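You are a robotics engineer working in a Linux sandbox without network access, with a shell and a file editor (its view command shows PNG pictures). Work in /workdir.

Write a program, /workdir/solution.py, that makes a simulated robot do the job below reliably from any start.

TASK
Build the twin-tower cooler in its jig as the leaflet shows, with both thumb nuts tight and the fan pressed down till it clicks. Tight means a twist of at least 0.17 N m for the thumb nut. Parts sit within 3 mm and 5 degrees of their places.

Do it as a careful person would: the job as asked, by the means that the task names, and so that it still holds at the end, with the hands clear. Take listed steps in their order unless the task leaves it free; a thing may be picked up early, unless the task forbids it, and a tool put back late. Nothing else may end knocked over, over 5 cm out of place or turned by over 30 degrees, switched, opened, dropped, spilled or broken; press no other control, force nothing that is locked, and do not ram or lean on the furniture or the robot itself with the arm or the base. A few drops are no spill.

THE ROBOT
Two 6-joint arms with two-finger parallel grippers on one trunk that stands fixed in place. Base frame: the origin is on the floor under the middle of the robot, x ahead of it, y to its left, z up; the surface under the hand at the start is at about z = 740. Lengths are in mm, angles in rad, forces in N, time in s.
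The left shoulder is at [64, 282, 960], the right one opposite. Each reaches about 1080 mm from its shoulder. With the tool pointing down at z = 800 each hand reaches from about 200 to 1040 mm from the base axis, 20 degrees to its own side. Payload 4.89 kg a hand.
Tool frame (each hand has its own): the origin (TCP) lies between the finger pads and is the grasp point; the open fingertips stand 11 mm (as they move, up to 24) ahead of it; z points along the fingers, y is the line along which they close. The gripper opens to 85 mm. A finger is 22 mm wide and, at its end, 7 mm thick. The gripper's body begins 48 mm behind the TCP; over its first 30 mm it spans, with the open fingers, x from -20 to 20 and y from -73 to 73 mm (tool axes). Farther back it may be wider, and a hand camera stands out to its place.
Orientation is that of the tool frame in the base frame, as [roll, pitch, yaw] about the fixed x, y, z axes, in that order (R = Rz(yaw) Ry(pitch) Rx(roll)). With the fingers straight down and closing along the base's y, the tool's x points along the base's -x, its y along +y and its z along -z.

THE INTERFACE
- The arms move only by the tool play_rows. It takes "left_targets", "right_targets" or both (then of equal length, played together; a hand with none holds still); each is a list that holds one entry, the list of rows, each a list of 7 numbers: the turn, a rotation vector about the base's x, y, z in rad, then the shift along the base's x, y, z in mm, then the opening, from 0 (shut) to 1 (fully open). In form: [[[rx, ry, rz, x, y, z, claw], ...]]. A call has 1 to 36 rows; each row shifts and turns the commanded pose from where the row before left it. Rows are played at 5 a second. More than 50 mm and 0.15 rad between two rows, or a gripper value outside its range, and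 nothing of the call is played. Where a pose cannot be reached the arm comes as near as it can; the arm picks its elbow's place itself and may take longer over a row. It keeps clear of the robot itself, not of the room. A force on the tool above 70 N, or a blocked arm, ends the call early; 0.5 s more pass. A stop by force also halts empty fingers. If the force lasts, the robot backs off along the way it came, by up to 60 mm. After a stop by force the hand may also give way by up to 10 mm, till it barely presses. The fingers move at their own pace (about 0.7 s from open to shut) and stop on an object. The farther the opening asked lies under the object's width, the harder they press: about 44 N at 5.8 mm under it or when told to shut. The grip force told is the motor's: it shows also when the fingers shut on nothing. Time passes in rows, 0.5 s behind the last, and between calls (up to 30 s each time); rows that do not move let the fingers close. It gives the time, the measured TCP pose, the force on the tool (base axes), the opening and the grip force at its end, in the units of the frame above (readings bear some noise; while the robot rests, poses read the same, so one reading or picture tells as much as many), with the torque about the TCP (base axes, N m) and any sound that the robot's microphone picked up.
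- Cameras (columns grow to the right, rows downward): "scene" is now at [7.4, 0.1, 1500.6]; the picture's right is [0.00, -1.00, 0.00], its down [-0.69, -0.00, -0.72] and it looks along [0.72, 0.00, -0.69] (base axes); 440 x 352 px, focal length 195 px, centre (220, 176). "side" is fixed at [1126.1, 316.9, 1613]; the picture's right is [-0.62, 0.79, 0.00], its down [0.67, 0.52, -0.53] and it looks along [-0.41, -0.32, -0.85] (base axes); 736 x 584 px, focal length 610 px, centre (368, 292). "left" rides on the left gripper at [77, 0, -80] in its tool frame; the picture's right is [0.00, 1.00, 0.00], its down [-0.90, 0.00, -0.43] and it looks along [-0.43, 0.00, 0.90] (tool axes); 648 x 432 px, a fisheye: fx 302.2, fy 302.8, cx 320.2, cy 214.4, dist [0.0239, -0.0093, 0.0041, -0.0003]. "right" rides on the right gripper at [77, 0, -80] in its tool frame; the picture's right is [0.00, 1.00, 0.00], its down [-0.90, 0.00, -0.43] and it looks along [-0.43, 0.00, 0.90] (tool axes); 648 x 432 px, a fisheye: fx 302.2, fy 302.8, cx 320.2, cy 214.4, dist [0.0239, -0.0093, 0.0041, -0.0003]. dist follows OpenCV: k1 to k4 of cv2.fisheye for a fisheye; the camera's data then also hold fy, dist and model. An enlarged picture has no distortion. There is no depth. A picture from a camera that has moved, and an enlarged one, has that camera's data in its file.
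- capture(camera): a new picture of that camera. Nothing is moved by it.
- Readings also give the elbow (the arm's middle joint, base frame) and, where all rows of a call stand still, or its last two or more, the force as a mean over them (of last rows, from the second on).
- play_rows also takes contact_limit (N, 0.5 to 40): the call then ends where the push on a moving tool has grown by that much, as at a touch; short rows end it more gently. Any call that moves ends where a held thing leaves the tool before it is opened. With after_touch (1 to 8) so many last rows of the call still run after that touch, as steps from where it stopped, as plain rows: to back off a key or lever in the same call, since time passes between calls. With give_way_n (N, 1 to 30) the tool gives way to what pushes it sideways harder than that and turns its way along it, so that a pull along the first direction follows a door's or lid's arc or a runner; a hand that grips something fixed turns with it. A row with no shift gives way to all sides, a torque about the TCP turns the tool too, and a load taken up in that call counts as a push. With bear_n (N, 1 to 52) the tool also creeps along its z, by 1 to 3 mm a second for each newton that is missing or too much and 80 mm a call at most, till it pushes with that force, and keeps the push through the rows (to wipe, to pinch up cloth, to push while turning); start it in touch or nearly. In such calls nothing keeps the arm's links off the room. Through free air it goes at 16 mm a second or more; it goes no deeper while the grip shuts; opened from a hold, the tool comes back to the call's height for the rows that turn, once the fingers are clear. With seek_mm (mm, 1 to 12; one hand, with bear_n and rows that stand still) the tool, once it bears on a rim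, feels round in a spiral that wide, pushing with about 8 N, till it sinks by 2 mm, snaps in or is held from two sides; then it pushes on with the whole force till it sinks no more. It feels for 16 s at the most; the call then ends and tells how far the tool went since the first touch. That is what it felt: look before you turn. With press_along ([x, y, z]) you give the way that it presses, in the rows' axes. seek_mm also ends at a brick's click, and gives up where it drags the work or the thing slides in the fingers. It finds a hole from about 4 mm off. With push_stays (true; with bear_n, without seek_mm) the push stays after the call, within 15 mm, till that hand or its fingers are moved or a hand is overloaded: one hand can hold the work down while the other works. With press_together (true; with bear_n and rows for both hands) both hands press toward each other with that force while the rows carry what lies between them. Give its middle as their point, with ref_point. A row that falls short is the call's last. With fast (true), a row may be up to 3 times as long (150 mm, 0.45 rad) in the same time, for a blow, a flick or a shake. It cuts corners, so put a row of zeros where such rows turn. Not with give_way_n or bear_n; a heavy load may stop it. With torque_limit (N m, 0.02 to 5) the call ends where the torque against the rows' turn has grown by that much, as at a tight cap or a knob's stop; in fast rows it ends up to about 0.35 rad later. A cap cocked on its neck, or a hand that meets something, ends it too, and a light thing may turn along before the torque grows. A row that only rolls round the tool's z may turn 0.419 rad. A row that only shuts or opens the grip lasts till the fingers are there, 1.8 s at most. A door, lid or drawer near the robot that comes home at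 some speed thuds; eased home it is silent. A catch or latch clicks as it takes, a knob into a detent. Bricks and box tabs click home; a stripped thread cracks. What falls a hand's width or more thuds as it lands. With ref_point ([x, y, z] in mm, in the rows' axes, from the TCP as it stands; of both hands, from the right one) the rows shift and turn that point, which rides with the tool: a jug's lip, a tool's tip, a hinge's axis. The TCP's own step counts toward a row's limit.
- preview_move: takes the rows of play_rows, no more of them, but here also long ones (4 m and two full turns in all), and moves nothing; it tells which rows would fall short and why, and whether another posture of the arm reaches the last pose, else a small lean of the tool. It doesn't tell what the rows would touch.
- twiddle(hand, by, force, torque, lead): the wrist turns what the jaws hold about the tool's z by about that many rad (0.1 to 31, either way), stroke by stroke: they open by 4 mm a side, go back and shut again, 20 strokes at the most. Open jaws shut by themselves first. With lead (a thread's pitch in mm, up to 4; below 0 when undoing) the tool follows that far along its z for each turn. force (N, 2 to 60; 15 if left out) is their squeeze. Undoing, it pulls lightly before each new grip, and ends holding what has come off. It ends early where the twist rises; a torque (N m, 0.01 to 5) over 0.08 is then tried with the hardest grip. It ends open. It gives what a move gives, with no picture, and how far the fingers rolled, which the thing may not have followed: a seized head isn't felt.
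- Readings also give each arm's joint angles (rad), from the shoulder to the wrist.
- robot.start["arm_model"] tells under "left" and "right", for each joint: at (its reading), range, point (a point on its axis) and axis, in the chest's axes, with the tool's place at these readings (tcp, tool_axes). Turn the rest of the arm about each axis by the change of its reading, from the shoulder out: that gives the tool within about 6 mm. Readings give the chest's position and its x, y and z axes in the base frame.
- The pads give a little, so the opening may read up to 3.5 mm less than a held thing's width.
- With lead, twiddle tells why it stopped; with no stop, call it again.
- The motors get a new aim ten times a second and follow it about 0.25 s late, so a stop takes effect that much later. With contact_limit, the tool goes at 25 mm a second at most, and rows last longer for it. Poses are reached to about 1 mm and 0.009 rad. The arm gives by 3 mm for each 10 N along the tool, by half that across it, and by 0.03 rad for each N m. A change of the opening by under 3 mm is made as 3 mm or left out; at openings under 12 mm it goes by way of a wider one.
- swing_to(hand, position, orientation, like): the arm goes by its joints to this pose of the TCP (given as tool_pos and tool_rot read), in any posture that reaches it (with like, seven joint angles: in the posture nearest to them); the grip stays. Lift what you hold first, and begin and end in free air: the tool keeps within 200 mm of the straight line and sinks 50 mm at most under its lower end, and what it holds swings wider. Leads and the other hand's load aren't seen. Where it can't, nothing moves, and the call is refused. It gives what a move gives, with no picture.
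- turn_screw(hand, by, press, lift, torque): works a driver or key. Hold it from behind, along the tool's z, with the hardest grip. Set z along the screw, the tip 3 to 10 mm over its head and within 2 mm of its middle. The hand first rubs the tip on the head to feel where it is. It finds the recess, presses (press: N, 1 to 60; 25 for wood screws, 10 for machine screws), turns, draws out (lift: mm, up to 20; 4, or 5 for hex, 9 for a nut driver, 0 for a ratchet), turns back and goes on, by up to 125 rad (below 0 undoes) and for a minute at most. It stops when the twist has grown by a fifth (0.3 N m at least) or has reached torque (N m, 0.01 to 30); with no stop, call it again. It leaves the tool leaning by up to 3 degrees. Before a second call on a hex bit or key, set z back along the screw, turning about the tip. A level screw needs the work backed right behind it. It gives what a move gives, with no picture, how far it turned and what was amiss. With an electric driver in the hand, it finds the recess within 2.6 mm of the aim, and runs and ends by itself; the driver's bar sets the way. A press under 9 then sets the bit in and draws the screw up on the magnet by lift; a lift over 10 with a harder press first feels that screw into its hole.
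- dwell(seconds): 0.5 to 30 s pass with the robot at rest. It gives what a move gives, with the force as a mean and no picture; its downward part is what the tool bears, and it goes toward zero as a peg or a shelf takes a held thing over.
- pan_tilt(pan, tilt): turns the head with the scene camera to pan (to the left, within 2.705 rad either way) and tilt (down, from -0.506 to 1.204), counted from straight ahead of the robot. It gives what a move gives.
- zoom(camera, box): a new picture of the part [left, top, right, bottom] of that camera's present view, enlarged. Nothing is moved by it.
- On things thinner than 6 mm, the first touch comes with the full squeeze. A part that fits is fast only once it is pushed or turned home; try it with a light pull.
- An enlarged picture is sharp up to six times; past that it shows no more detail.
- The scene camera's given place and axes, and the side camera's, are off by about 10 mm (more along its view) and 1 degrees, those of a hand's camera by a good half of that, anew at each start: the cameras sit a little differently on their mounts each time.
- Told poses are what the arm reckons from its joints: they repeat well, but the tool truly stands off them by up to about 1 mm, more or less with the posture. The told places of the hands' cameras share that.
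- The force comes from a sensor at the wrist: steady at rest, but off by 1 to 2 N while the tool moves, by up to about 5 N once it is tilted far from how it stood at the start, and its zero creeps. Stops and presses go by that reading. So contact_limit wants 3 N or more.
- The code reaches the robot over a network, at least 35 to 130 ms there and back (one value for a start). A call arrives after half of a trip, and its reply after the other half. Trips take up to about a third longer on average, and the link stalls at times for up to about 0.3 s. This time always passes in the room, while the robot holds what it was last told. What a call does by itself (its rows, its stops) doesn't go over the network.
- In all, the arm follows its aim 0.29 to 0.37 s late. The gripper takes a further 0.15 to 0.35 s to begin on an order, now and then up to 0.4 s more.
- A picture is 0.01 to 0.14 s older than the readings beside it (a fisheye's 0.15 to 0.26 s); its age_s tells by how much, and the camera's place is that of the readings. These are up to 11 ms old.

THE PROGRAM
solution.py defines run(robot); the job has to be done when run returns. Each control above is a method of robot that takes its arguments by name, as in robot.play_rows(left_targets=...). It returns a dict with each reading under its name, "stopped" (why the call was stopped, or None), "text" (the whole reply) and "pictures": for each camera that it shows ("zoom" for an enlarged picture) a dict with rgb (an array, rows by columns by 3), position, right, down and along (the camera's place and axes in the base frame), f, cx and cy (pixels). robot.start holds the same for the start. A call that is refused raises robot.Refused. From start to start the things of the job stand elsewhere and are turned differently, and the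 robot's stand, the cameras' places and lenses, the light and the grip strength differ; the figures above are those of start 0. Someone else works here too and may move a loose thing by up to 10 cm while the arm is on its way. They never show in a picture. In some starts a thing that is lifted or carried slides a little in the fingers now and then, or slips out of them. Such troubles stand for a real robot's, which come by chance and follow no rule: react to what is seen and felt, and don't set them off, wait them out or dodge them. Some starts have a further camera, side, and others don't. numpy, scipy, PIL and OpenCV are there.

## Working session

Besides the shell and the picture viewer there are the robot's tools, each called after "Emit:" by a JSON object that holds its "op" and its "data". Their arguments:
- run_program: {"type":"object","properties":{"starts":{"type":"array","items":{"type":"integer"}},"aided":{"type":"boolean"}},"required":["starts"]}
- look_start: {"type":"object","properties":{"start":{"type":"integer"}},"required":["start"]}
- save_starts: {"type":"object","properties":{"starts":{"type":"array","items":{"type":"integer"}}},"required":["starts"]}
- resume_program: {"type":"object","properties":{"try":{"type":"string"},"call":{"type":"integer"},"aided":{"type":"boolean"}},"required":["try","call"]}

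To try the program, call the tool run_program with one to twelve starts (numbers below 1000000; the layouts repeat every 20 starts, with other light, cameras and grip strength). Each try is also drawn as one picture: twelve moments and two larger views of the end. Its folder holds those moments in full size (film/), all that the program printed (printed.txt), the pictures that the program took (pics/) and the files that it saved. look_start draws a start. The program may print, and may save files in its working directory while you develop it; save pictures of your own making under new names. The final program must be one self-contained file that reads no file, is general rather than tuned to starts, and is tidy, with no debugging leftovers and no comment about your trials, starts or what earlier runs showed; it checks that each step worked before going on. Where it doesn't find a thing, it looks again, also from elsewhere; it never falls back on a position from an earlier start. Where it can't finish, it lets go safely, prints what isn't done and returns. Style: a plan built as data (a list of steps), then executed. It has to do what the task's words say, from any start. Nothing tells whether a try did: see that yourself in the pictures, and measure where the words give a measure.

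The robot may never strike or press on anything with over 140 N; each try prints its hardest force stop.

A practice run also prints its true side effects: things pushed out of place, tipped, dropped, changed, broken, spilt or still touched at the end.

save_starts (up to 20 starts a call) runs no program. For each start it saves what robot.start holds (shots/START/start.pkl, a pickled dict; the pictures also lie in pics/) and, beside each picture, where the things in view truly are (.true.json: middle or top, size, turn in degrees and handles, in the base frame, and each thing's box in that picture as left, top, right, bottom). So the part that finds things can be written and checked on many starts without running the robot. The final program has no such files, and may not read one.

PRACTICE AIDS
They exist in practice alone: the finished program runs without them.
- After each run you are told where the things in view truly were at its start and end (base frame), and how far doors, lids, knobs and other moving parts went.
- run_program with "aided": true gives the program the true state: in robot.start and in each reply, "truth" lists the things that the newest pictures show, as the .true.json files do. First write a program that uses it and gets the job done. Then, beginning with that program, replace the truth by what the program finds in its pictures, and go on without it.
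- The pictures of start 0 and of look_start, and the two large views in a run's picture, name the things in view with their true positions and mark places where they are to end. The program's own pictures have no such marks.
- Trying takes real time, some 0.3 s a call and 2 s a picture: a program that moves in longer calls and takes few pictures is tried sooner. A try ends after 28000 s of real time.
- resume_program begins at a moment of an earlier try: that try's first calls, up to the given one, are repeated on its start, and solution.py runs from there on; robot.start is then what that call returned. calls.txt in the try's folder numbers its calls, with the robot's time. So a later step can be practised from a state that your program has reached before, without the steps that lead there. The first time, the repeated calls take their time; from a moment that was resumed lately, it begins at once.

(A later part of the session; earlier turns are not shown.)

```bash
cd /workdir; cat src/g_job.py
```

```text
# ---------------------------------------------------------------- the job

@dataclasses.dataclass(eq=False)
class Step:
    """An action on a part whose place in the jig is `seat`. It comes in from `entry` above, and may stay `proud`."""
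    action: object
    kind: Kind
    seat: np.ndarray
    entry: float = 0
    proud: float = 0


@dataclasses.dataclass
class Load:
    """A part in the fingers: its pose in the tool frame, and the tool's pose when it was gripped."""
    part: Thing
    grip: Grip
    held: np.ndarray
    origin: np.ndarray


STROKE = 0.415
HOVER = 18
JIG_SLACK = np.array([1, 1, 0.3, 0.001, 0.001, 0.003])


class Job:
    """What is known of the bench, and the actions that the plan is made of."""

    def __init__(self, robot):
        readings = dict(robot.start)
        self.arms = [Arm(robot, readings, side) for side in HANDS]
        self.arm, self.load = self.arms[0], None
        self.jig, self.assembly, self.built = None, JIG.shape, []
        self.fixtures, self.parts, self.bare = [], [], None
        self.handled, self.tried = None, []

    # -------- knowing where things are

    def obstacles(self, but=None):
        return [(self.assembly, self.jig), *((t.kind.shape, t.pose) for t in self.fixtures + self.parts if t is not but)]

    def sweep(self, stands):
        """Pictures of the table from above, half by each hand."""
        views = []
        for arm in self.arms:
            self.use(arm)
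            arm.opening = 85
            for x, y, z, pitch in stands:
                self.travel(shift(x, arm.sign * y, z) @ turn(y=pitch) @ DOWN)
                views.append(arm.zoom([170, 0, 470, 300]))
        return views

    def circle(self, middle, points):
        """Close pictures of some points from three sides."""
        views = []
        for away, yaw in ((300, 1.3), (240, 0), (300, -1.3)):
            self.travel(self.arm.viewpoint(middle, away, yaw))
            views.append(self.arm.look(points))
        return views

    def calibrate(self, views):
        """Find the jig and, from views all round it, how each camera sits on its hand."""
        guesses = Search(views).guesses(JIG, 0)
        if not guesses:
            raise Setback('the jig is not to be seen')
        found = []
        for arm in self.arms[::-1]:
            self.use(arm)
            jig = guesses[0]
            views += self.circle(jig[:3, 3] + (0, 0, 20), apply(jig, 1.1 * JIG.shape.points))
            own = [view for view in views if view.mount is arm.mount]
            arm.align(own)
            for reach in (14, 6, 6, 2):
                jig, quality = fit(JIG.shape, jig, own, [8, 8, 0, 0, 0, 0.1], reach, mount_free=[5, 5, 9, 0.01, 0.01, 0.01])
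            if quality < 0.45:
                raise Setback('the jig is not seen clearly')
            found.append(jig)
        self.jig = found[-1]

    def take_stock(self, views, before):
        """Find the fixtures and the loose parts where they were before, or at first in their usual rest, and else anyhow.

        Gives the places that deserve a closer look, and whether a part is missing.
        """
        steps = [step for step in PLAN if step.action is Job.mount and step not in self.built]
        missing = collections.Counter([LEAFLET, HOLDER, REST, *(step.kind for step in steps)])
        search, found, doubts = Search(views, [(self.assembly, self.jig)]), [], []

        def slots(kind):
            return [t.pose @ shift(0, y, 8) for t in found for y in (-44, -22, 22, 44) if (t.kind, kind) == (HOLDER, PIPE)]

        def as_expected(kind):
            hints = [t.pose for t in before if t.kind is kind] if before else slots(kind)
            return search.at_hints(kind, hints) if before or hints else search.at_rest(kind)

        def anyhow(kind):
            seats = [self.jig @ raised(step.seat, up) for step in steps if step.kind is kind for up in np.arange(0, step.entry, 12)]
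            return search.anyhow(kind, seats + slots(kind)) if kind.pinches else search.at_rest(kind)

        for way, least in ((as_expected, 0.44), (anyhow, 0.33)):
            for kind in (kind for kind in (LEAFLET, HOLDER, PIPE, FAN, REST, COVER, PACK, CLAMP, BASE, NUT) if missing[kind]):
                for sure, T in search.best(kind, way(kind), missing[kind], least if kind.pinches else least - 0.1):
                    if way is anyhow and kind.pinches:
                        doubts.append(apply(T, kind.shape.middle))
                    if sure:
                        found.append(Thing(kind, T))
                        missing[kind] -= 1
        self.fixtures, self.parts = [t for t in found if not t.kind.pinches], [t for t in found if t.kind.pinches]
        self.bare = search.bare() * search.mat
        return doubts, len(self.parts) < len(steps)

    def survey(self):
        """Look the table over; look closer at what lies unexpectedly, and again from elsewhere while a part is missing."""
        views = self.sweep([(520, 400, 1100, 0), (830, 400, 1100, -0.2), (830, 130, 1100, -0.2), (520, 130, 1100, 0)])
        if self.jig is None:
            self.calibrate(views)
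        before, seen, swept = [t for t in self.fixtures + self.parts if t is not self.handled], [], False
        for _ in range(5):
            doubts, missing = self.take_stock(views, before)
            doubts = [place for place in doubts if all(np.linalg.norm(place - other) > 50 for other in seen)]
            if missing and not swept:
                views += self.sweep([(640, 520, 1060, 0), (700, 270, 1040, 0), (680, 0, 1040, 0), (440, 200, 1040, 0)])
                doubts, swept = [*doubts, self.jig[:3, 3] + (0, 0, 60)], True
            if not doubts:
                break
            for place in doubts:
                self.use(self.arms[int(place[1] < 0)])
                views += self.circle(place, place + corners((-85, 85), (-85, 85), (-20, 50)))
            seen += doubts

    def stops(self, part, obstacles):
        """Poses on free parts of the mat in which a part can be set down."""
        spare = spare_room(np.pad(self.bare[1:-1, 1:-1], 1), obstacles) - part.kind.shape.radius
        merit = np.minimum(spare, 50) - 0.12 * np.linalg.norm(MAT - (self.jig[:2, 3] - (120, 0)), axis=2)
        merit[(spare < 8) | (MAT[..., 0] > 900)] = -np.inf
        poses = []
        for _ in range(6):
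            cell = np.unravel_index(merit.argmax(), merit.shape)
            if np.isfinite(merit[cell]):
                poses += [shift(*MAT[cell], TABLE) @ turn(z=yaw) @ shift(*-apply(rest, part.kind.shape.middle)[:2]) @ rest
                          for rest in part.kind.rests for yaw in np.arange(12) * np.pi / 6]
            merit[np.linalg.norm(MAT - MAT[cell], axis=2) < 120] = -np.inf
        return poses

    # -------- moving about

    def use(self, arm):
        """Go on with this arm; the other waits aside."""
        for other in self.arms:
            if other is not arm and distance(other.pose, other.home) > 20:
                self.arm = other
                self.travel(other.home)
        self.arm = arm

    def travel(self, goal):
        """Rise as far as is needed to pass over everything, go across, and come down to the goal."""
        arm, start = self.arm, self.arm.pose
        obstacles = self.obstacles(self.load and self.load.part) if self.jig is not None else []
        moving = [(jaws(round(arm.width)), np.eye(4)), (WRIST, np.eye(4))]
        if self.load:
            moving += [(self.load.part.kind.shape, shift(z=slid) @ self.load.held) for slid in (0, 12)]

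        def free(T):
            return room(arm, T, round(arm.width), obstacles, 15) >= 15 and all(
                apply(T @ U, shape.points)[:, 2].min() > TABLE + 55 and clearance(shape, T @ U, obstacles, 15) >= 15 for shape, U in moving)

        for level in np.arange(min(start[2, 3], goal[2, 3]), 1160, 15):
            ends = [raised(T, max(0, level - T[2, 3])) for T in (start, goal)]
            if all(free(T) for T in ends + between(*ends, 30)):
                return arm.go(*ends, goal)
        raise Setback('there is no free way')

    # -------- handling parts

    def pick(self, part, grip):
        """Look at a part closely and lift it; False if it lies otherwise than was thought, so that the grip does not suit."""
        arm, shape, others = grip.arm, part.kind.shape, self.obstacles(part)
        self.handled = part
        self.tried.append(part.pose @ grip.pose)
        self.use(arm)
        arm.opening = opened(grip.width)
        self.travel(drawn_back(part.pose @ grip.pose, 60))
        view = arm.look(apply(part.pose, shape.middle + 1.2 * (shape.points - shape.middle)))
        lean = 0 if part.kind.lies_level(part.pose) else 0.02
        T, quality = locate(shape, part.pose, view, [2, 2, 0.3, lean, lean, 0.03], [10, 10, 0, 0, 0, 0.15], others)
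        if quality < 0.45:
            raise Setback(f'the {part.kind.name} is not where it was')
        part.pose = max([T, *(T @ twin for twin in part.kind.twins)], key=lambda U: evidence(shape, U, view, others) + 3 * (U is T))
        tool = T @ grip.pose
        if part.pose is not T:
            return False
        arm.go(drawn_back(tool, 45))
        arm.feel(tool)
        if distance(arm.pose, tool) > 3:
            raise Setback(f'the fingers met something on their way to the {part.kind.name}')
        arm.grip(max(0, grip.width - 8))
        if not -4.5 < arm.width - grip.width < 2.5:
            raise Setback(f'the fingers missed the {part.kind.name}')
        off = inv(arm.pose) @ tool
        self.load = Load(part, grip, shift(off[0, 3], 0, off[2, 3]) @ turn(y=off[0, 2]) @ inv(grip.pose), arm.pose)
        lift = next((up for up in range(15, 120, 10) if clearance(shape, raised(T, up), others, 5) >= 5), 120)
        if arm.feel(raised(arm.pose, lift), limit=15):
            raise Setback(f'the {part.kind.name} did not come free')
        return True

    def line_up(self, goal, entry, on_jig):
        """Bring the load over its goal, going by pictures that show both; gives the tool's pose at the goal."""
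        arm, load, kind = self.arm, self.load, self.load.part.kind
        jig, seat = self.jig, inv(self.jig) @ goal
        self.travel(raised(goal @ inv(load.held), entry + HOVER))
        for _ in range(3):
            tool = arm.pose
            view = arm.look(np.vstack([apply(tool @ load.held, kind.shape.points), apply(goal, 1.3 * kind.shape.points)]))
            T, quality = locate(kind.shape, tool @ load.held, view, [0.4, 0.3, 0.2, 0.003, 0.003, 0.005], [12, 0, 18, 0, 0.3, 0],
                                [(self.assembly, jig)], tool)
            if on_jig:
                jig = fit(self.assembly, jig, [view], JIG_SLACK, 3, [(kind.shape, T)])[0]
            load.held, goal = inv(tool) @ T, jig @ seat
            over, grip = raised(goal @ inv(load.held), entry + HOVER), load.grip._replace(pose=inv(load.held))
            if distance(over, tool) < 3 and angle_between(over, tool) < 0.04 and quality > 0.4:
                return goal @ grip.pose
            if quality < 0.4 or not arm.reaches(over) or not grip_room(grip, kind, goal, self.obstacles(load.part)):
                break
            arm.go(raised(over, 4), over)
        raise Setback(f'the {kind.name} does not sit right in the fingers')

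    def let_go(self):
        self.arm.grip(opened(self.load.grip.width))
        self.load = None
        self.arm.go(drawn_back(self.arm.pose, 45), step=15)

    def set_down(self, goal):
        part, tool = self.load.part, self.line_up(goal, 12, False)
        self.arm.go(raised(tool, 20))
        self.arm.feel(raised(tool, -3), step=3, limit=4)
        part.pose = goal
        self.let_go()

    def insert(self, step, goal):
        """Lower the load into its seat; where it meets something early, lift it and try a little to the side."""
        arm = self.arm
        for aside in ((0, 0), (0, 0), (1.2, 0), (-1.2, 0), (0, 1.2), (0, -1.2)):
            tool = shift(*aside) @ self.line_up(goal, step.entry, True)
            arm.go(raised(tool, step.entry + 12))
            arm.slide(tool[2, 3] - 2, step.proud + 3)
            self.check_hold()
            if arm.pose[2, 3] - tool[2, 3] < step.proud + 3.2:
                self.load.part.pose = goal
                return self.let_go()
            arm.slide(tool[2, 3] + step.entry + HOVER)
        raise Setback(f'the {step.kind.name} does not go in')

    def check_hold(self):
        if self.arm.width < self.load.grip.width - 5:
            raise Setback(f'the {self.load.part.kind.name} slipped out of the fingers')

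    def plan(self, part, goals, lift):
        others = self.obstacles(part)
        return next_move(self.arms, part, goals, self.stops(part, others), others, lift, self.tried)

    def set_aside(self, part):
        goals = [T for T in self.stops(part, self.obstacles()) if T[2, 2] < 0.5 or part.kind is not FAN]
        move = next_move(self.arms, part, goals, [], self.obstacles(part), 60, self.tried)
        if move is None:
            raise Setback(f'the {part.kind.name} is in the way and cannot be gripped')
        if self.pick(part, move.grip):
            self.set_down(move.goal)

    def seated(self, step, T, proud):
        """Whether a part in this pose sits in the seat of a step."""
        off = inv(self.jig @ step.seat) @ T
        return (np.hypot(*off[:2, 3]) < 2.5 + 2.5 * (proud > 0 and step.kind is FAN) and -2.5 < off[2, 3] < proud + 2.5
                and min(angle_between(off, A) for A in step.kind.alike) < 0.07 + np.pi / 24 * (step.kind is NUT))

    def inspect(self, step, T):
        """The pose that a part near its seat is seen in, or None."""
        shape, rest = step.kind.shape, joined([(JIG.shape, np.eye(4)), *((s.kind.shape, s.seat) for s in self.built if s.seat is not step.seat)])
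        view = self.arm.look(apply(T, shape.middle + 1.5 * (shape.points - shape.middle)))
        jig = fit(rest, self.jig, [view], JIG_SLACK, 3, [(shape, T)])[0]
        T, quality = locate(shape, jig @ inv(self.jig) @ T, view, [0.7, 0.7, 0.4, 0.005, 0.005, 0.02], [5, 5, 12, 0, 0, 0], [(rest, jig)])
        return self.jig @ inv(jig) @ T if quality > 0.35 else None

    def recover(self):
        """Put back what is held, take the hand clear, and look the table over afresh."""
        arm = self.arm
        if self.load and arm.width > self.load.grip.width - 5:
            if distance(arm.pose, self.load.origin) > 20:
                self.travel(raised(self.load.origin, 50))
            arm.feel(raised(self.load.origin, -2), step=3, limit=5)
            self.let_go()
        self.load = None
        arm.grip(opened(arm.width) if arm.read('grasp_force') > 5 else arm.opening)
        if arm.pose[2, 3] < TABLE + 220:
            arm.feel(drawn_back(arm.pose, 40), limit=20)

    # -------- the actions

    def mount(self, step):
        """Bring a part of the step's kind into its seat."""
        seats = [self.jig @ step.seat @ A for A in step.kind.alike]
        for _ in range(10):
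            spares = sorted((p for p in self.parts if p.kind is step.kind), key=lambda p: distance(p.pose, seats[0]))
            if not spares:
                raise Setback(f'no {step.kind.name} is to be seen')
            if self.seated(step, spares[0].pose, step.proud):
                self.parts.remove(spares[0])
                self.built.append(step)
                self.assembly = joined([(JIG.shape, np.eye(4)), *((s.kind.shape, s.seat) for s in self.built)])
                return
            stray = [p for p in self.parts if p is not spares[0] and clearance(p.kind.shape, p.pose, [(JIG_ROOM, self.jig)], 1) < 0]
            if stray:
                self.set_aside(stray[0])
                continue
            plans = ((p, self.plan(p, seats, step.entry + 25)) for p in spares)
            part, move = next((plan for plan in plans if plan[1]), (spares[0], None))
            if move is None:
                others = [p for p in self.parts if p is not part and distance(p.pose, part.pose) < 130]
                if not others:
                    raise Setback(f'the {step.kind.name} cannot be gripped')
                self.set_aside(min(others, key=lambda p: distance(p.pose, part.pose)))
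                continue
            if not self.pick(part, move.grip):
                continue
            if not move.final:
                self.set_down(move.goal)
                continue
            self.insert(step, move.goal)
            T = self.inspect(step, raised(move.goal, max(0, step.proud - 1.5)))
            if T is None or not self.seated(step, T, step.proud):
                raise Setback(f'the {step.kind.name} is not seen in its seat')
            part.pose = T
        raise Setback(f'the {step.kind.name} does not get to its seat')

    def over(self, point, width, yaws):
        """Take the better arm above a point of the assembly; gives the tool's pose with the fingertips there."""
        tools = np.array([self.jig @ shift(*point) @ turn(z=yaw) @ DOWN @ shift(z=-fingertip(width)) for yaw in yaws])
        costs = np.array([strain(arm, tools, 70) + 0.3 * (arm is not self.arm) for arm in self.arms])
        arm, tool = np.unravel_index(costs.argmin(), costs.shape)
        if not np.isfinite(costs.min()):
            raise Setback('the jig is out of reach')
        self.use(self.arms[arm])
        self.arm.opening = width
        self.travel(raised(tools[tool], 45))
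        view = self.arm.look(apply(self.jig, self.assembly.points))
        return fit(self.assembly, self.jig, [view], JIG_SLACK, 3)[0] @ inv(self.jig) @ tools[tool]

    def straddle(self, step):
        """Lower the open fingers round a nut, turned back for a stroke that passes clear of the pipes."""
        tool = self.over(apply(step.seat, (0, 0, 13)), 34, (STROKE, STROKE + np.pi))
        self.arm.go(raised(tool, 25))
        self.arm.feel(tool, step=3)
        if distance(self.arm.pose, tool) > 2.5:
            raise Setback('the fingers do not get round the thumb nut')
        return tool

    def run_down(self, step):
        """Turn a nut down its stud until it bears."""
        self.straddle(step)
        arm, rows = self.arm, []
        for arm.opening, way in ((16, -1), (34, 1)) * 4:
            rows += [arm.row(), *[arm.row((0, 0, way * STROKE))] * 2, arm.row()]
        bears = any(arm.play(rows, torque_limit=0.1) for _ in range(16))
        arm.grip(34)
        arm.go(raised(arm.pose, 45), step=15)
        T = self.inspect(step, self.jig @ step.seat)
        if not bears or T is None or not self.seated(step, T, 0):
            raise Setback('the thumb nut has not run down')

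    def tighten(self, step):
        tool, arm = self.straddle(step), self.arm
        for _ in range(6):
            tight = 'torque asked' in str(arm.call('twiddle', hand=arm.side, by=0.8, lead=1.0, torque=0.26)['stopped'])
            arm.grip(34)
            if tight:
                return arm.go(raised(arm.pose, 45), step=15)
            arm.go(tool)
        raise Setback('the thumb nut does not get tight')

    def press(self, step):
        """Push the fan down by its tab until it clicks."""
        tool, arm = self.over(apply(step.seat, (0, 0, 105.6)), 0, (0, np.pi)), self.arm
        arm.go(raised(tool, 14))
        arm.feel(raised(tool, -2), step=2, limit=5)
        clicked = any('snap' in str(arm.call('play_rows', **{f'{arm.side}_targets': [[arm.row()] * 10]}, bear_n=force).get('heard'))
                      for force in (15, 30, 42, 52))
        arm.go(raised(tool, 45), step=15)
        T = self.inspect(step, self.jig @ step.seat)
        if not clicked or T is None or not self.seated(step, T, 0):
            raise Setback('the fan has not clicked home')


NUT_SEATS = [shift(0, y, 30) for y in (33, -33)]
FAN_SEAT = shift(z=30)
PLAN = [
    Step(Job.mount, BASE, shift(z=10), entry=16),
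    *(Step(Job.mount, PIPE, shift(0, y, 15.5), entry=47) for y in (-11, 11)),
    Step(Job.mount, CLAMP, shift(z=20), entry=28),
    *(step for seat in NUT_SEATS for step in (Step(Job.mount, NUT, seat, entry=18, proud=7.5), Step(Job.run_down, NUT, seat))),
    *(Step(Job.tighten, NUT, seat) for seat in NUT_SEATS),
    *(Step(Job.mount, PACK, shift(x, 0, z), entry=131 - z) for z in (54, 84) for x in (46, -46)),
    *(Step(Job.mount, COVER, shift(x, 0, 114), entry=17) for x in (46, -46)),
    Step(Job.mount, FAN, FAN_SEAT, entry=82, proud=3.5),
    Step(Job.press, FAN, FAN_SEAT),
]


def run(robot):
    job, done, setbacks, informed = Job(robot), 0, 0, False
    while done < len(PLAN) and setbacks < 6:
        try:
            if not informed:
                job.recover()
                job.survey()
                informed = True
            PLAN[done].action(job, PLAN[done])
            done, setbacks = done + 1, 0
        except (Setback, robot.Refused) as setback:
            print(f'Setback: {setback}')
            setbacks, informed = setbacks + 1, False
    try:
        job.recover()
        job.use(None)
    except (Setback, robot.Refused) as setback:
        print(f'The hands could not be parked: {setback}')
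    left = dict.fromkeys(f'{step.action.__name__.replace("_", " ")} {step.kind.name}' for step in PLAN[done:])
    print('Not done: ' + ', '.join(left) if left else 'The cooler is built.')
```

```bash
cd /workdir; ls dev; cat dev/dbg.py dev/dbg2.py dev/dropcfg.py dev/drop.py dev/brief.sh dev/t9.py dev/t17.py dev/t16.py dev/t15.py; free -m; ls runs | tail -30; du -sh runs
```

```text
a1.py
brief.sh
cal.pkl
cal2.pkl
col.py
col2.pkl
col2.py
dbg.py
dbg2.py
drop.py
dropcfg.py
exp1.py
lf.py
lib0.py
m1.py
m2.py
m3.py
m4.py
meas.py
run1.py
run2.py
run3.py
run4.py
st.pkl
sv.py
t1.py
t10.py
t11.py
t12.py
t13.py
t14.py
t15.py
t16.py
t17.py
t2.py
t3.py
t4.py
t5.py
t6.py
t7.py
t8.py
t9.py
import pickle, time
np.set_printoptions(precision=2,suppress=True,linewidth=170)
def overlay(shape,T,view,others=(),im=None):
    if im is None: im=np.ascontiguousarray(view.picture['rgb']).copy()
    e=Edges(shape,T,view,1,others)
    if len(e.local):
        m,t=e.match(T,0.2)
        for (u,v),tt in zip(e.uv,t):
            cv2.circle(im,(int(u*16),int(v*16)),16,(0,255,255) if tt>0.5 else (255,0,255),-1,cv2.LINE_AA,4)
    return im
NPIC=[0]
def show(tag,view,*posed):
    im=None
    for i,(s,T) in enumerate(posed): im=overlay(s,T,view,posed[:i]+posed[i+1:],im)
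    NPIC[0]+=1; cv2.imwrite(f'v{NPIC[0]:03d}_{tag.replace(" ","_")}.jpg',im[:,:,::-1])
def P6(T): return f'{T[:3,3]} {np.degrees(Rotation.from_matrix(T[:3,:3]).as_rotvec())}'
LOG=open('log.txt','a')
def log(*a): print(*a,file=LOG,flush=True)
_call=Arm.call
def call(self,control,**a):
    t=time.time(); r=_call(self,control,**a)
    opts={k:v for k,v in a.items() if not k.endswith('targets')}; n=len(a.get(self.side+'_targets',[[]])[0])
    if control!='zoom':
        log(f'  [{r.get("time_s")}] {self.side[0]} {control[:4]} n={n} {opts or ""} -> {stance(self.pose)[3:].round(1)} {np.degrees(stance(self.pose)[:3]).round(1)} F{self.read("contact_force")} M{self.read("ft_torque")[2]} w{self.width} g{self.read("grasp_force")}',(r['stopped'] or '')[:90],{k:v for k,v in r.items() if not k.startswith(('left_','right_','chest','head','text','time_s','stopped','pictures','truth')) and 'joints allow' not in k} or '')
    return r
Arm.call=call
NAME={id(k.shape):k.name for k in (JIG,BASE,PIPE,CLAMP,NUT,PACK,COVER,FAN,HOLDER,REST,LEAFLET)}
import sys
JOB=[None]
_fit=fit
def fit(shape,T,views,free,reach=3.0,others=(),mount_free=None):
    U,q=_fit(shape,T,views,free,reach,others,mount_free)
    f=sys._getframe(1); caller=f.f_code.co_name
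    if caller in('<genexpr>','<listcomp>'): caller=f.f_back.f_code.co_name
    if caller=='locate': QS.append(round(float(q),2))
    elif caller!='refined':
        m=apply(U,shape.middle)-apply(T,shape.middle); nm=NAME.get(id(shape),'asm')
        if caller=='over': show(caller+'_'+nm,views[0],(shape,U))
        log(f'    fit {caller} {nm} q={q:.2f} moved {m.round(1)} {np.degrees(turn_between(T,U)).round(1)}',f'pic {NPIC[0]}' if caller=='over' else '')
    return U,q
QS=[]
_locate=locate
def locate(shape,T,view,slack,span,others=(),about=None):
    QS.clear(); t=time.time()
    U,q=_locate(shape,T,view,slack,span,others,about)
    caller=sys._getframe(1).f_code.co_name; nm=NAME.get(id(shape),'asm'); m=apply(U,shape.middle)-apply(T,shape.middle)
    show(caller+'_'+nm,view,(shape,U),*[o for o in others if id(o[0]) not in NAME or o[0] is JIG.shape])
    log(f'    locate {caller} {nm} q={q:.2f} {QS} moved {m.round(1)} {np.degrees(turn_between(T,U)).round(1)} pic {NPIC[0]} {time.time()-t:.1f}s')
    pic=dict(view.picture); pic['rgb']=cv2.imencode('.jpg',np.asarray(pic['rgb']),[cv2.IMWRITE_JPEG_QUALITY,98,cv2.IMWRITE_JPEG_SAMPLING_FACTOR,cv2.IMWRITE_JPEG_SAMPLING_FACTOR_444])[1]
    pickle.dump(dict(caller=caller,name=nm,T=T,U=U,q=q,pic=pic,mount=view.mount,tool=view.tool,width=round(JOB[0].arm.width),slack=slack,span=span,about=about,
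        others=[(NAME.get(id(s),'asm'),V) for s,V in others],built=[PLAN.index(s) for s in JOB[0].built]),open(f'loc{NPIC[0]:03d}.pkl','wb'))
    return U,q
def traced(name):
    f=getattr(Job,name)
    def g(self,*a,**k):
        JOB[0]=self
        t=time.time(); what=[x.kind.name for x in a if hasattr(x,'kind')]
        log(f'> {name}',*what)
        before=[(x.kind.name,x.pose) for x in a[1]] if name=='take_stock' else 0
        try: r=f(self,*a,**k)
        except Setback as e:
            if not hasattr(e,'told'): log('!! SETBACK',e); e.told=1
            raise
        if name=='take_stock':
            log('  stock',*[f'{t.kind.name[-5:]}{apply(t.pose,t.kind.shape.middle).round().astype(int)}t{np.degrees(np.arccos(t.pose[2,2].clip(-1,1))):.0f}' for t in self.fixtures+self.parts],'DOUBTS',[d.round() for d in r[0]],'MISSING'*r[1],f'{time.time()-t:.0f}s')
            NPIC[0]+=1
            pickle.dump(dict(views=[dict(pic={**v.picture,'rgb':cv2.imencode('.jpg',np.asarray(v.picture['rgb']),[cv2.IMWRITE_JPEG_QUALITY,98,cv2.IMWRITE_JPEG_SAMPLING_FACTOR,cv2.IMWRITE_JPEG_SAMPLING_FACTOR_444])[1]},side=[x.side for x in self.arms if x.mount is v.mount][0],pose=v.tool,mount=v.mount,width=round(2*v.fingers.solids[0].low[1])) for v in a[0]],before=before,jig=self.jig,built=[PLAN.index(s) for s in self.built]),open(f'stock{NPIC[0]:03d}.pkl','wb'))
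        if name=='calibrate': pickle.dump(dict(jig=self.jig,mounts=[x.mount for x in self.arms],offsets=[x.offset for x in self.arms],eyes=[x.eye for x in self.arms]),open('cal.pkl','wb'))
        return r
    g.__name__=name
    setattr(Job,name,g)
    for s in PLAN:
        if s.action is f: s.action=g
for n in 'survey calibrate take_stock pick set_down insert set_aside recover mount run_down tighten press'.split(): traced(n)
_nm=next_move
def next_move(arms,part,goals,stops,obstacles,lift,tried):
    t=time.time(); m=_nm(arms,part,goals,stops,obstacles,lift,tried)
    log('  plan',part.kind.name,m and f'{m.grip.arm.side} w{m.grip.width} from {stance(part.pose@m.grip.pose)[3:].round()} {np.degrees(stance(part.pose@m.grip.pose)[:3]).round()} to {stance(m.goal@m.grip.pose)[3:].round(1)} {np.degrees(stance(m.goal@m.grip.pose)[:3]).round()} final={m.final}',f'{time.time()-t:.1f}s')
    return m
DROPSEED=0; DROPP={'*':0.3,'heat pipe':0.5,'fin pack':0.15,'grooved base':0.4,'clamp block':0.4,'fan':0.4}
DROP={}
_init=Job.__init__
def init(self,robot):
    _init(self,robot)
    rng=DROP['rng']=np.random.default_rng(int(abs(robot.start['left_tool_pos'][0])*10+abs(robot.start['right_tool_pos'][1])*7)+DROPSEED)
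    DROP['todo']={i for i,s in enumerate(PLAN) if s.action.__name__=='mount' and rng.random()<DROPP.get(s.kind.name,DROPP['*'])}
    log('will drop',[(i,PLAN[i].kind.name) for i in sorted(DROP['todo'])])
Job.__init__=init
_insert=Job.insert
def insert(self,step,goal):
    i=PLAN.index(step)
    if i in DROP['todo']: DROP['todo'].discard(i); DROP['now']=True
    return _insert(self,step,goal)
Job.insert=insert
_go=Arm.go
def go(self,*goals,step=40.0):
    if DROP.pop('now',False):
        rows=self.rows(goals,step); k=min(len(rows)-2,int(DROP['rng'].integers(1,8)))
        self.opening=min(85,self.width+12)
        rows=rows[:k]+[r[:6]+[self.opening/85] for r in rows[k:k+4]]
        self.play(rows); JOB[0].load=None
        log('!! DROPPED at row',k); raise Setback('test drop')
    return _go(self,*goals,step=step)
Arm.go=go
#!/bin/sh
# brief.sh RUNDIR [from line] : the events of a run
grep -n "SETBACK\|DROPPED\|stock \|plan \|will drop" $1/log.txt | awk -F: -v a=${2:-0} '$1>=a' | sed 's/  */ /g; s/\[ /[/g; s/aflet\[[^]]*\]t0 //; s/older\[[^]]*\]t0 //; s/rest\[[^]]*\]t0 //; s/\(cover\|pack\)\[[^]]*\]t0 //g; s/\. / /g; s/\.\]/]/g' | cut -c1-${3:-230}
# replay of a stock pickle: t9.py FILE [view numbers]
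exec(open('/workdir/dev/sv.py').read())
exec(''.join(open(f'/workdir/src/{n}.py').read() for n in ('e_arm','f_plan','g_job')))
class Rb: start=pickle.load(open('/workdir/shots/0/start.pkl','rb'))
def desc(T): s=stance(T); return f'{s[3:].round().astype(int)} tilt{np.degrees(np.arccos(-T[2,2])):.0f} yaw{np.degrees(s[2]):.0f}'
KINDS={k.name:k for k in (JIG,BASE,PIPE,CLAMP,NUT,PACK,COVER,FAN,HOLDER,REST,LEAFLET)}
def load(f):
    D=pickle.load(open(f,'rb'))
    for d in D['views']:
        if d['pic']['rgb'].ndim<3: d['pic']['rgb']=cv2.imdecode(d['pic']['rgb'],1)
    V=[View(d['pic'],d['mount'],d['pose'],jaws(d.get('width',85))) for d in D['views']]
    J=Job(Rb); J.jig=D['jig']; J.built=[PLAN[i] for i in D['built']]
    J.assembly=joined([(JIG.shape,np.eye(4)),*((s.kind.shape,s.seat) for s in J.built)])
    J.parts=[Thing(KINDS[n],T) for n,T in D.get('before',[])]
    return J,V
def stock(J): return ' '.join(f'{t.kind.name[-5:]}{apply(t.pose,t.kind.shape.middle).round().astype(int)}t{np.degrees(np.arccos(t.pose[2,2].clip(-1,1))):.0f}'.replace('  ',' ').replace('[ ','[') for t in J.fixtures+J.parts)
def draw(J,v):
    im=None
    for t in J.fixtures+J.parts: im=overlay(t.kind.shape,t.pose,v,im=im)
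    return im
if __name__=='__main__':
    J,V=load(sys.argv[1]); t=time.time(); miss=J.take_stock(V,list(J.parts)); print(stock(J),miss,round(time.time()-t))
    if sys.argv[2:]: save([draw(J,V[int(i)]) for i in sys.argv[2:]],2,w=800)
# close views of the doubts of stock pickles
import sys
__name__='x'; exec(open('/workdir/dev/t9.py').read())
ims=[]
for f in sys.argv[1:]:
    J,V=load(f)
    ims+=[np.ascontiguousarray(v.picture['rgb']) for v in V[-3:]]
save(ims,6,w=280)
# planner dry run: t16.py normal STARTS | rests START
import sys
__name__='x'; exec(open('/workdir/dev/t9.py').read())
def fake(J):
    def pick(part,grip):
        J.load=Load(part,grip,None,None); T=part.pose@grip.pose
        print(f' | {grip.arm.side[0]} w{grip.width} {desc(T)} tip{apply(T,jaws(grip.width).points)[:,2].min()-TABLE:.1f}',end=''); return True
    def down(goal): J.load.part.pose=goal; print(f' -> STOP {desc(goal@J.load.grip.pose)} up{goal[2,2]:.1f}',end='')
    def ins(step,goal): J.load.part.pose=goal; print(f' -> {desc(goal@J.load.grip.pose)}',end='')
    J.pick,J.set_down,J.insert,J.inspect=pick,down,ins,lambda step,T:T
def start(s):
    J,V=load(sorted(glob.glob(f'/workdir/runs/*_start{s}/stock001.pkl'))[-1]); J.take_stock(V,[]); fake(J); return J
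def do(J,st):
    t=time.time()
    try: J.mount(st)
    except Setback as e: print(' SETBACK',e,end=''); J.built.append(st)
    print(f' {time.time()-t:.1f}s')
if sys.argv[1]=='normal':
    for k in (BASE,PIPE,CLAMP,NUT,PACK,COVER,FAN): t=time.time(); print(k.name,len(grips(k)[0]),round(time.time()-t,1),end='; ')
    for s in sys.argv[2:]:
        J=start(s); print('start',s)
        for st in PLAN:
            if st.action is Job.mount: print(st.kind.name[-5:],end=''); do(J,st)
else:
    import copy
    J=start(sys.argv[2]); rng=np.random.default_rng(int(sys.argv[2])); seen=set()
    for st in PLAN:
        if st.action is not Job.mount: continue
        last=[s for s in PLAN if s.kind is st.kind and s.action is Job.mount][-1] is st
        if last:
            p=[p for p in J.parts if p.kind is st.kind][0]; keep=(p.pose,list(J.parts),list(J.built),J.assembly); spots=J.stops(p,J.obstacles(p))
            for r in st.kind.rests[st.kind is not PIPE:] if st.kind.name[-4:] in sys.argv[3] else ():
                for k in range(2):
                    m=apply(spots[rng.integers(len(spots))],st.kind.shape.middle)
                    p.pose=shift(m[0],m[1],TABLE)@turn(z=rng.uniform(0,7))@shift(*-apply(r,st.kind.shape.middle)[:2])@r
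                    print(st.kind.name[-5:],(-r[2,:3]).round(1),end=''); do(J,st)
                    p.pose,J.parts,J.built,J.assembly=keep[0],list(keep[1]),list(keep[2]),keep[3]
        so=sys.stdout; sys.stdout=open('/dev/null','w'); do(J,st); sys.stdout=so
# 6-DOF search test: t15.py STOCKPKL kindname [views]
import sys
__name__='x'; exec(open('/workdir/dev/t9.py').read())
J,V=load(sys.argv[1]); kind=[k for n,k in KINDS.items() if sys.argv[2] in n and k.pinches][0]
known=[(J.assembly,J.jig)]+[(t.kind.shape,t.pose) for t in J.parts if t.kind is not kind]
S=Search(V,known); t=time.time(); G=S.tumbles(kind); print('tumbles',round(time.time()-t,1))
res=[]
for T in G:
    t=time.time(); q,U=S.refined(kind,T,LOOSE)
    print(apply(T,kind.shape.middle).round(),T[2,:3],round(S.colour_share(kind.shape,T),2),'->',apply(U,kind.shape.middle).round(),U[2,:3],f'q{q:.2f} c{S.colour_share(kind.shape,U):.2f}',bool(S.can_lie(kind.shape,U)),round(time.time()-t,1)); res.append((q*S.colour_share(kind.shape,U),U))
U=max(res,key=first)[1]; ims=[]
for v in S.showing(kind.shape,U)[:8]:
    im=overlay(kind.shape,U,v); uv=v.project(apply(U,kind.shape.points)); c=((uv.min(0)+uv.max(0))/2).astype(int); h=int(np.ptp(uv,axis=0).max()/2+25)
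    im=cv2.copyMakeBorder(im,h*2,h*2,h*2,h*2,0)[c[1]+h:c[1]+3*h,c[0]+h:c[0]+3*h]
    if im.size: ims.append(cv2.resize(im,(300,300)))
save(ims,4,w=300)
               total        used        free      shared  buff/cache   available
Mem:            3984         332        3702          13         147        3652
Swap:              0           0           0
016_start121
016_start127
017_start121
017_start122
017_start125
017_start127
018_start130
018_start131
018_start132
018_start133
018_start134
018_start135
018_start136
018_start137
018_start138
018_start139
018_start140
018_start144
019_start200
019_start201
019_start203
019_start204
019_start205
019_start207
019_start208
019_start212
019_start213
019_start216
019_start218
019_start219
4.0G	runs
```

```bash
cd /workdir; cat dev/sv.py; python dev/t17.py runs/019_start200/stock006.pkl runs/019_start204/stock006.pkl runs/019_start205/stock011.pkl runs/019_start207/stock024.pkl; ls -la m.png; tail -5 runs/019_start203/log.txt | cut -c1-250; tail -5 runs/019_start203/printed.txt; tail -3 runs/019_start203/calls.txt | cut -c1-200; ls runs/019_start203 | head -80 | tr '\n' ' '
```

```text
import glob, json, os, pickle, sys, time
exec(''.join(open(f'/workdir/src/{n}.py').read() for n in ('a_geom','b_models','c_vision')))
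if os.path.exists('/workdir/src/d_search.py'): exec(open('/workdir/src/d_search.py').read())
np.set_printoptions(precision=2,suppress=True,linewidth=170)
_m=open('/workdir/dev/meas.py').read(); exec(_m[_m.index('def overlay'):_m.index('def edge_scan')])
NAMES={'grooved base':BASE,'clamp block':CLAMP,'u-shaped heat pipe':PIPE,'fin pack':PACK,'tower cover':COVER,'thumb nut':NUT,'tower fan':FAN,'fan rest':REST,'pipe holder':HOLDER}
def truth(s):
    th={}
    for f in glob.glob(f'/workdir/shots/{s%20}/pics/*.true.json'):
        for x in json.load(open(f))['things']: th[(x['name'],tuple(x['centre']))]=x
    return list(th.values())
def survey(s):
    m={h:np.eye(4) for h in HANDS}
    D=pickle.load(open(sorted(glob.glob(f'/workdir/runs/*_start{s}/survey.pkl'))[-1],'rb'))
    V=[View(d['pic'],m[d['side']],d['pose'],jaws(85)) for d in D]
    return V

def survey(s,cal=False):
    m={h:np.eye(4) for h in HANDS}
    D=pickle.load(open(sorted(glob.glob(f'/workdir/runs/*_start{s}/survey.pkl'))[-1],'rb'))
    V=[View(d['pic'],m[d['side']],d['pose'],jaws(85)) for d in D]
    for v,d in zip(V,D): v.side=d['side']; v.cal=d.get('cal',False)
    return V
PAL={'green':(0,120,0),'pale':(230,230,230),'blue':(0,0,255),'copper':(200,110,60),'brass':(230,220,0),'red':(255,0,0),'orange':(255,150,0),'black':(0,0,0)}
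def labels(like):
    w=sum(like[c] for c in PAL)[...,None]
    return ((sum(like[c][...,None]*np.array(PAL[c]) for c in PAL)+np.array([255,0,255])*1e-3)/(w+1e-3)).astype('u1')
def calibrated(s,verbose=False):
    V=survey(s); S=Search(V[:8]); jig0=S.guesses(JIG,0,1)[0]; J=[]
    for side in HANDS:
        jig=jig0; C=[v for v in V if v.side==side]
        for reach in (14,6,6,2):
            jig,q=fit(JIG.shape,jig,C,[8,8,0,0,0,.1],reach,mount_free=[5,5,9,.01,.01,.01])
        J.append(jig)
        if verbose: print(s,side,jig[:3,3],round(np.degrees(heading(jig)),2),round(q,2),C[0].mount[:3,3],np.degrees(Rotation.from_matrix(C[0].mount[:3,:3]).as_rotvec()))
    return V,J[0]
-rw-r--r-- 1 agent agent 1374646 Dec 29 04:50 m.png
  [280.2] l play n=1  -> [715.6 193.1 775.1] [-17.6 -19.1 -76.5] F[0.2 0.2 0.3] M0.02 w8.1 g51.4  
  [281.4] l play n=2  -> [715.6 193.1 775.1] [-17.6 -19.1 -76.5] F[0.  0.4 0.4] M0.03 w8.1 g50.8  
  [282.8] l play n=3 {'contact_limit': 15} -> [715.3 193.1 790.3] [-17.6 -19.1 -76.5] F[-0.3  1.1 -0.2] M0.0 w8.1 g50.9  
> set_down
  [288.4] l play n=24  -> [648.3 157.2 797.1] [  8.  -13.7  59.8] F[-0.5 -0.7  1.3] M-0.01 w8.1 g50.5  
Setback: test drop
105 282.8 s play_rows
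106 288.4 s play_rows
107 288.6 s zoom
cal.pkl calls.txt film film.png loc002.pkl loc003.pkl loc004.pkl loc005.pkl loc006.pkl loc007.pkl loc008.pkl loc011.pkl log.txt pics printed.txt solution.py stock001.pkl stock009.pkl stock010.pkl v002_pick_grooved_base.jpg v003_line_up_grooved_base.jpg v004_inspect_grooved_base.jpg v005_pick_heat_pipe.jpg v006_line_up_heat_pipe.jpg v007_inspect_heat_pipe.jpg v008_pick_heat_pipe.jpg v011_pick_heat_pipe.jpg 
```

View /workdir/m.png

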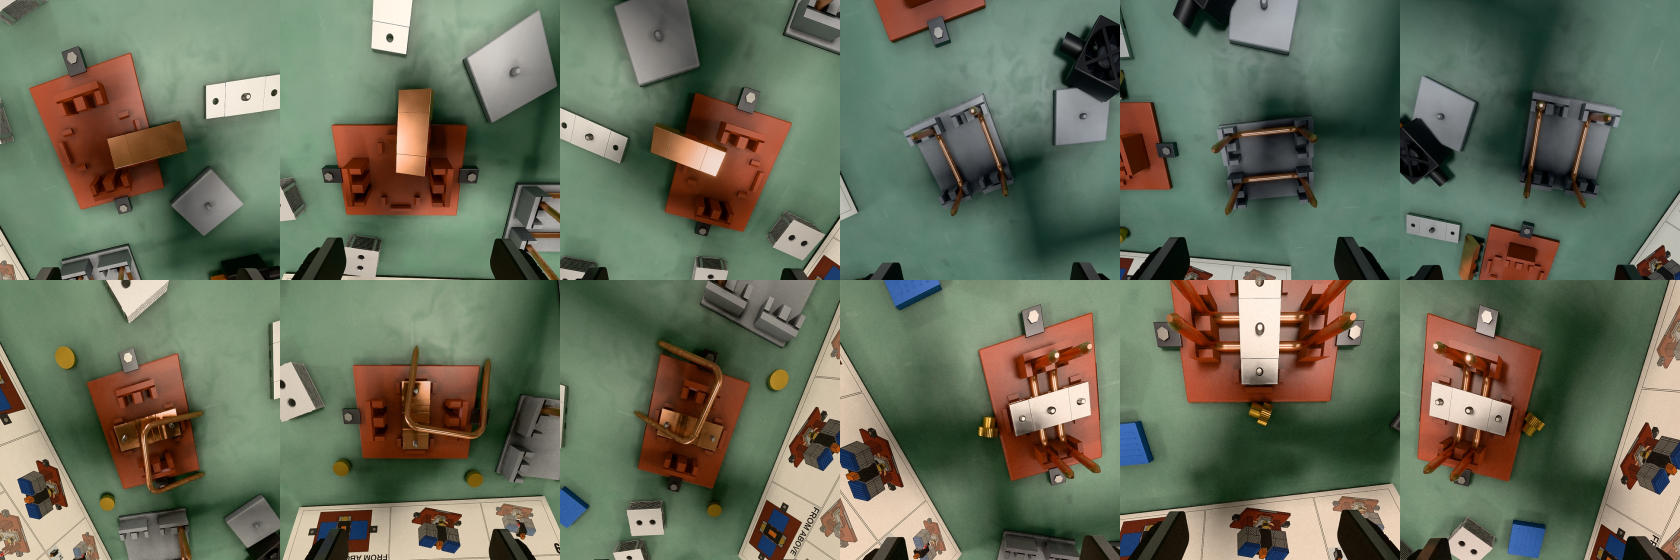

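```bash
cd /workdir; for s in 200 204 205 207 212; do echo == $s; sh dev/brief.sh runs/019_start$s 0 260 | tail -14 | head -9; done
```

```text
== 200
109:!! SETBACK the grooved base cannot be gripped
125: stock pipe[858 272 802]t1 pipe[924 272 801]t0 fan[678 310 759]t90 base[779 70 758]t156 b nut[641 -260 751]t0 b nut[643 -364 751]t0 block[680 -68 749]t0 DOUBTS [array([680., -68., 749])] 254s
130: stock pipe[858 272 802]t1 pipe[924 272 801]t0 fan[678 310 759]t90 base[779 70 758]t155 b nut[641 -260 751]t0 b nut[643 -364 751]t0 block[680 -68 749]t0 DOUBTS [array([680., -68., 749])] 197s
132: plan grooved base None 3.7s
133:!! SETBACK the grooved base cannot be gripped
149: stock pipe[858 272 802]t1 pipe[924 272 802]t1 fan[678 310 758]t90 block[680 -68 750]t0 base[779 70 758]t156 b nut[641 -260 751]t0 b nut[643 -364 751]t0 DOUBTS [] 14s
151: plan grooved base None 1.6s
152:!! SETBACK the grooved base cannot be gripped
168: stock pipe[924 273 802]t1 pipe[858 272 802]t1 fan[678 310 759]t90 block[680 -68 749]t0 base[779 70 758]t155 b nut[641 -260 751]t0 b nut[642 -364 751]t0 DOUBTS [] 6s
== 204
354: stock pipe[871 237 802]t1 fan[651 175 769]t81 b nut[924 -44 750]t0 b nut[976 -27 750]t0 block[653 -68 749]t0 base[752 5 750]t128 DOUBTS [array([653., -68., 749]), array([752., 5., 750])] MISSING 74s
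376: stock pipe[871 237 802]t1 pipe[805 230 802]t1 fan[651 175 769]t82 b nut[924 -43 750]t0 b nut[976 -26 750]t0 block[653 -68 749]t0 base[752 6 751]t128 DOUBTS [array([653., -68., 749]), array([752., 6., 751])] 144s
378: plan grooved base None 6.6s
380: plan clamp block left w36 from [623 -67 764] [0 0 -2] to [622.5 27.5 764.9] [0 0 -0] final=True 2.4s
388:!! SETBACK the fingers missed the clamp block
404: stock pipe[806 230 802]t1 pipe[871 237 802]t1 fan[651 175 769]t82 b nut[924 -44 750]t0 b nut[976 -27 750]t0 block[706 -102 749]t0 base[752 5 749]t130 DOUBTS [array([706., -102., 749]), array([752., 5., 749])] 44s
413: stock pipe[806 230 802]t1 pipe[871 237 802]t1 fan[650 175 770]t82 b nut[925 -43 750]t0 b nut[976 -27 750]t0 block[706 -102 748]t0 DOUBTS [array([706., -102., 748]), array([767., 5., 758])] MISSING 79s
428: stock pipe[871 237 801]t1 pipe[806 230 801]t1 fan[651 175 769]t82 b nut[924 -43 750]t0 b nut[976 -26 750]t0 block[706 -102 748]t0 DOUBTS [array([706., -102., 748]), array([752., 6., 751])] MISSING 133s
430:!! SETBACK no grooved base is to be seen
== 205
487: plan heat pipe None 0.4s
488:!! SETBACK the heat pipe cannot be gripped
503: stock pipe[742 194 772]t109 fan[618 417 759]t90 block[585 115 749]t0 b nut[622 220 751]t0 b nut[855 38 750]t0 DOUBTS [] 3s
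505: plan heat pipe None 0.2s
506:!! SETBACK the heat pipe cannot be gripped
522: stock pipe[742 194 772]t109 fan[618 417 759]t90 block[585 115 749]t0 b nut[622 220 751]t0 b nut[855 38 750]t0 DOUBTS [] 3s
524: plan heat pipe None 0.2s
525:!! SETBACK the heat pipe cannot be gripped
541: stock pipe[741 195 772]t109 fan[618 417 759]t90 block[585 114 749]t0 b nut[622 220 751]t0 b nut[855 38 750]t0 DOUBTS [] 3s
== 207
312: plan thumb nut None 10.1s
313:!! SETBACK the thumb nut cannot be gripped
329: stock fan[446 367 761]t87 b nut[702 101 752]t90 DOUBTS [] 5s
331: plan thumb nut None 16.4s
332:!! SETBACK the thumb nut cannot be gripped
348: stock fan[445 368 762]t87 b nut[702 101 752]t90 DOUBTS [] 10s
350: plan thumb nut None 19.4s
351:!! SETBACK the thumb nut cannot be gripped
367: stock fan[445 367 761]t87 b nut[702 101 752]t90 DOUBTS [] 2s
== 212
172: stock pipe[703 199 803]t0 pipe[644 229 802]t0 fan[525 133 773]t102 block[475 13 750]t0 b nut[434 -180 751]t0 b nut[503 -219 750]t0 DOUBTS [array([407., 146., 758])] MISSING 86s
174:!! SETBACK no grooved base is to be seen
189: stock pipe[703 199 802]t1 fan[525 132 773]t102 block[475 12 750]t0 b nut[433 -180 751]t0 b nut[503 -219 750]t0 base[641 227 772]t61 DOUBTS [array([641., 246., 812]), array([641., 227., 772])] MISSING 48s
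211: stock pipe[703 199 802]t0 pipe[644 229 802]t0 fan[525 133 773]t101 block[474 13 750]t0 b nut[433 -180 751]t0 b nut[503 -219 750]t0 DOUBTS [array([397., 149., 751])] MISSING 29s
216: stock pipe[703 199 802]t0 pipe[644 229 802]t0 fan[525 133 773]t102 block[474 13 750]t0 b nut[433 -180 751]t0 b nut[503 -219 750]t0 DOUBTS [array([405., 140., 761])] MISSING 44s
218:!! SETBACK no grooved base is to be seen
233: stock pipe[703 199 802]t1 fan[525 133 772]t102 block[474 12 750]t0 b nut[434 -180 751]t0 b nut[503 -220 750]t0 base[640 228 770]t67 DOUBTS [array([640., 242., 814]), array([640., 228., 770])] MISSING 67s
255: stock pipe[703 199 803]t0 pipe[644 229 801]t0 fan[525 133 773]t102 block[474 13 750]t0 b nut[434 -180 751]t0 b nut[503 -219 750]t0 DOUBTS [array([396., 150., 752])] MISSING 31s
260: stock pipe[703 199 803]t0 pipe[644 229 802]t0 fan[525 133 773]t102 block[474 13 750]t0 b nut[434 -180 751]t0 b nut[503 -219 750]t0 DOUBTS [array([407., 147., 758])] MISSING 48s
```

```bash
cd /workdir; for s in 130 131 132 133 134 135 136 137 138 139 140 144; do echo "== $s: $(cat runs/018_start$s/printed.txt | cut -c1-90 | head -5 | tr '\n' '|')"; done
```

```text
== 130: The cooler is built.|
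== 131: Setback: the tower cover is not where it was|Setback: the left arm did not get there (stopped in row 9 (left hand): the held thing left|Setback: the tower cover does not go in|Setback: the tower cover does not go in|Setback: the tower cover does not go in|
== 132: The cooler is built.|
== 133: Setback: the fingers missed the clamp block|Setback: the fingers missed the clamp block|Setback: the fingers missed the tower cover|Setback: the fingers missed the clamp block|Setback: the fingers missed the clamp block|
== 134: The cooler is built.|
== 135: Setback: the left arm did not get there (stopped in row 7 (left hand): the held thing left|Setback: the fin pack is not where it was|Setback: the left arm did not get there (stopped in row 5 (left hand): the held thing left|Setback: the right arm did not get there (None)|Setback: the right arm did not get there (None)|
== 136: Setback: the jig is out of reach|Setback: the jig is out of reach|Setback: the jig is out of reach|Setback: the jig is out of reach|Setback: the jig is out of reach|
== 137: Setback: the fin pack is not where it was|The cooler is built.|
== 138: Setback: the thumb nut is not where it was|The cooler is built.|
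== 139: Setback: the left arm did not get there (stopped in row 6 (left hand): the held thing left|Setback: the right arm did not get there (stopped in row 11 (right hand): the held thing l|The cooler is built.|
== 140: Setback: the heat pipe is not where it was|Setback: no heat pipe is to be seen|Setback: no heat pipe is to be seen|Setback: no heat pipe is to be seen|Setback: no heat pipe is to be seen|
== 144: Setback: the left arm did not get there (stopped in row 8 (left hand): the held thing left|Setback: the heat pipe cannot be gripped|Setback: the heat pipe cannot be gripped|Setback: the heat pipe cannot be gripped|Setback: the heat pipe cannot be gripped|
```

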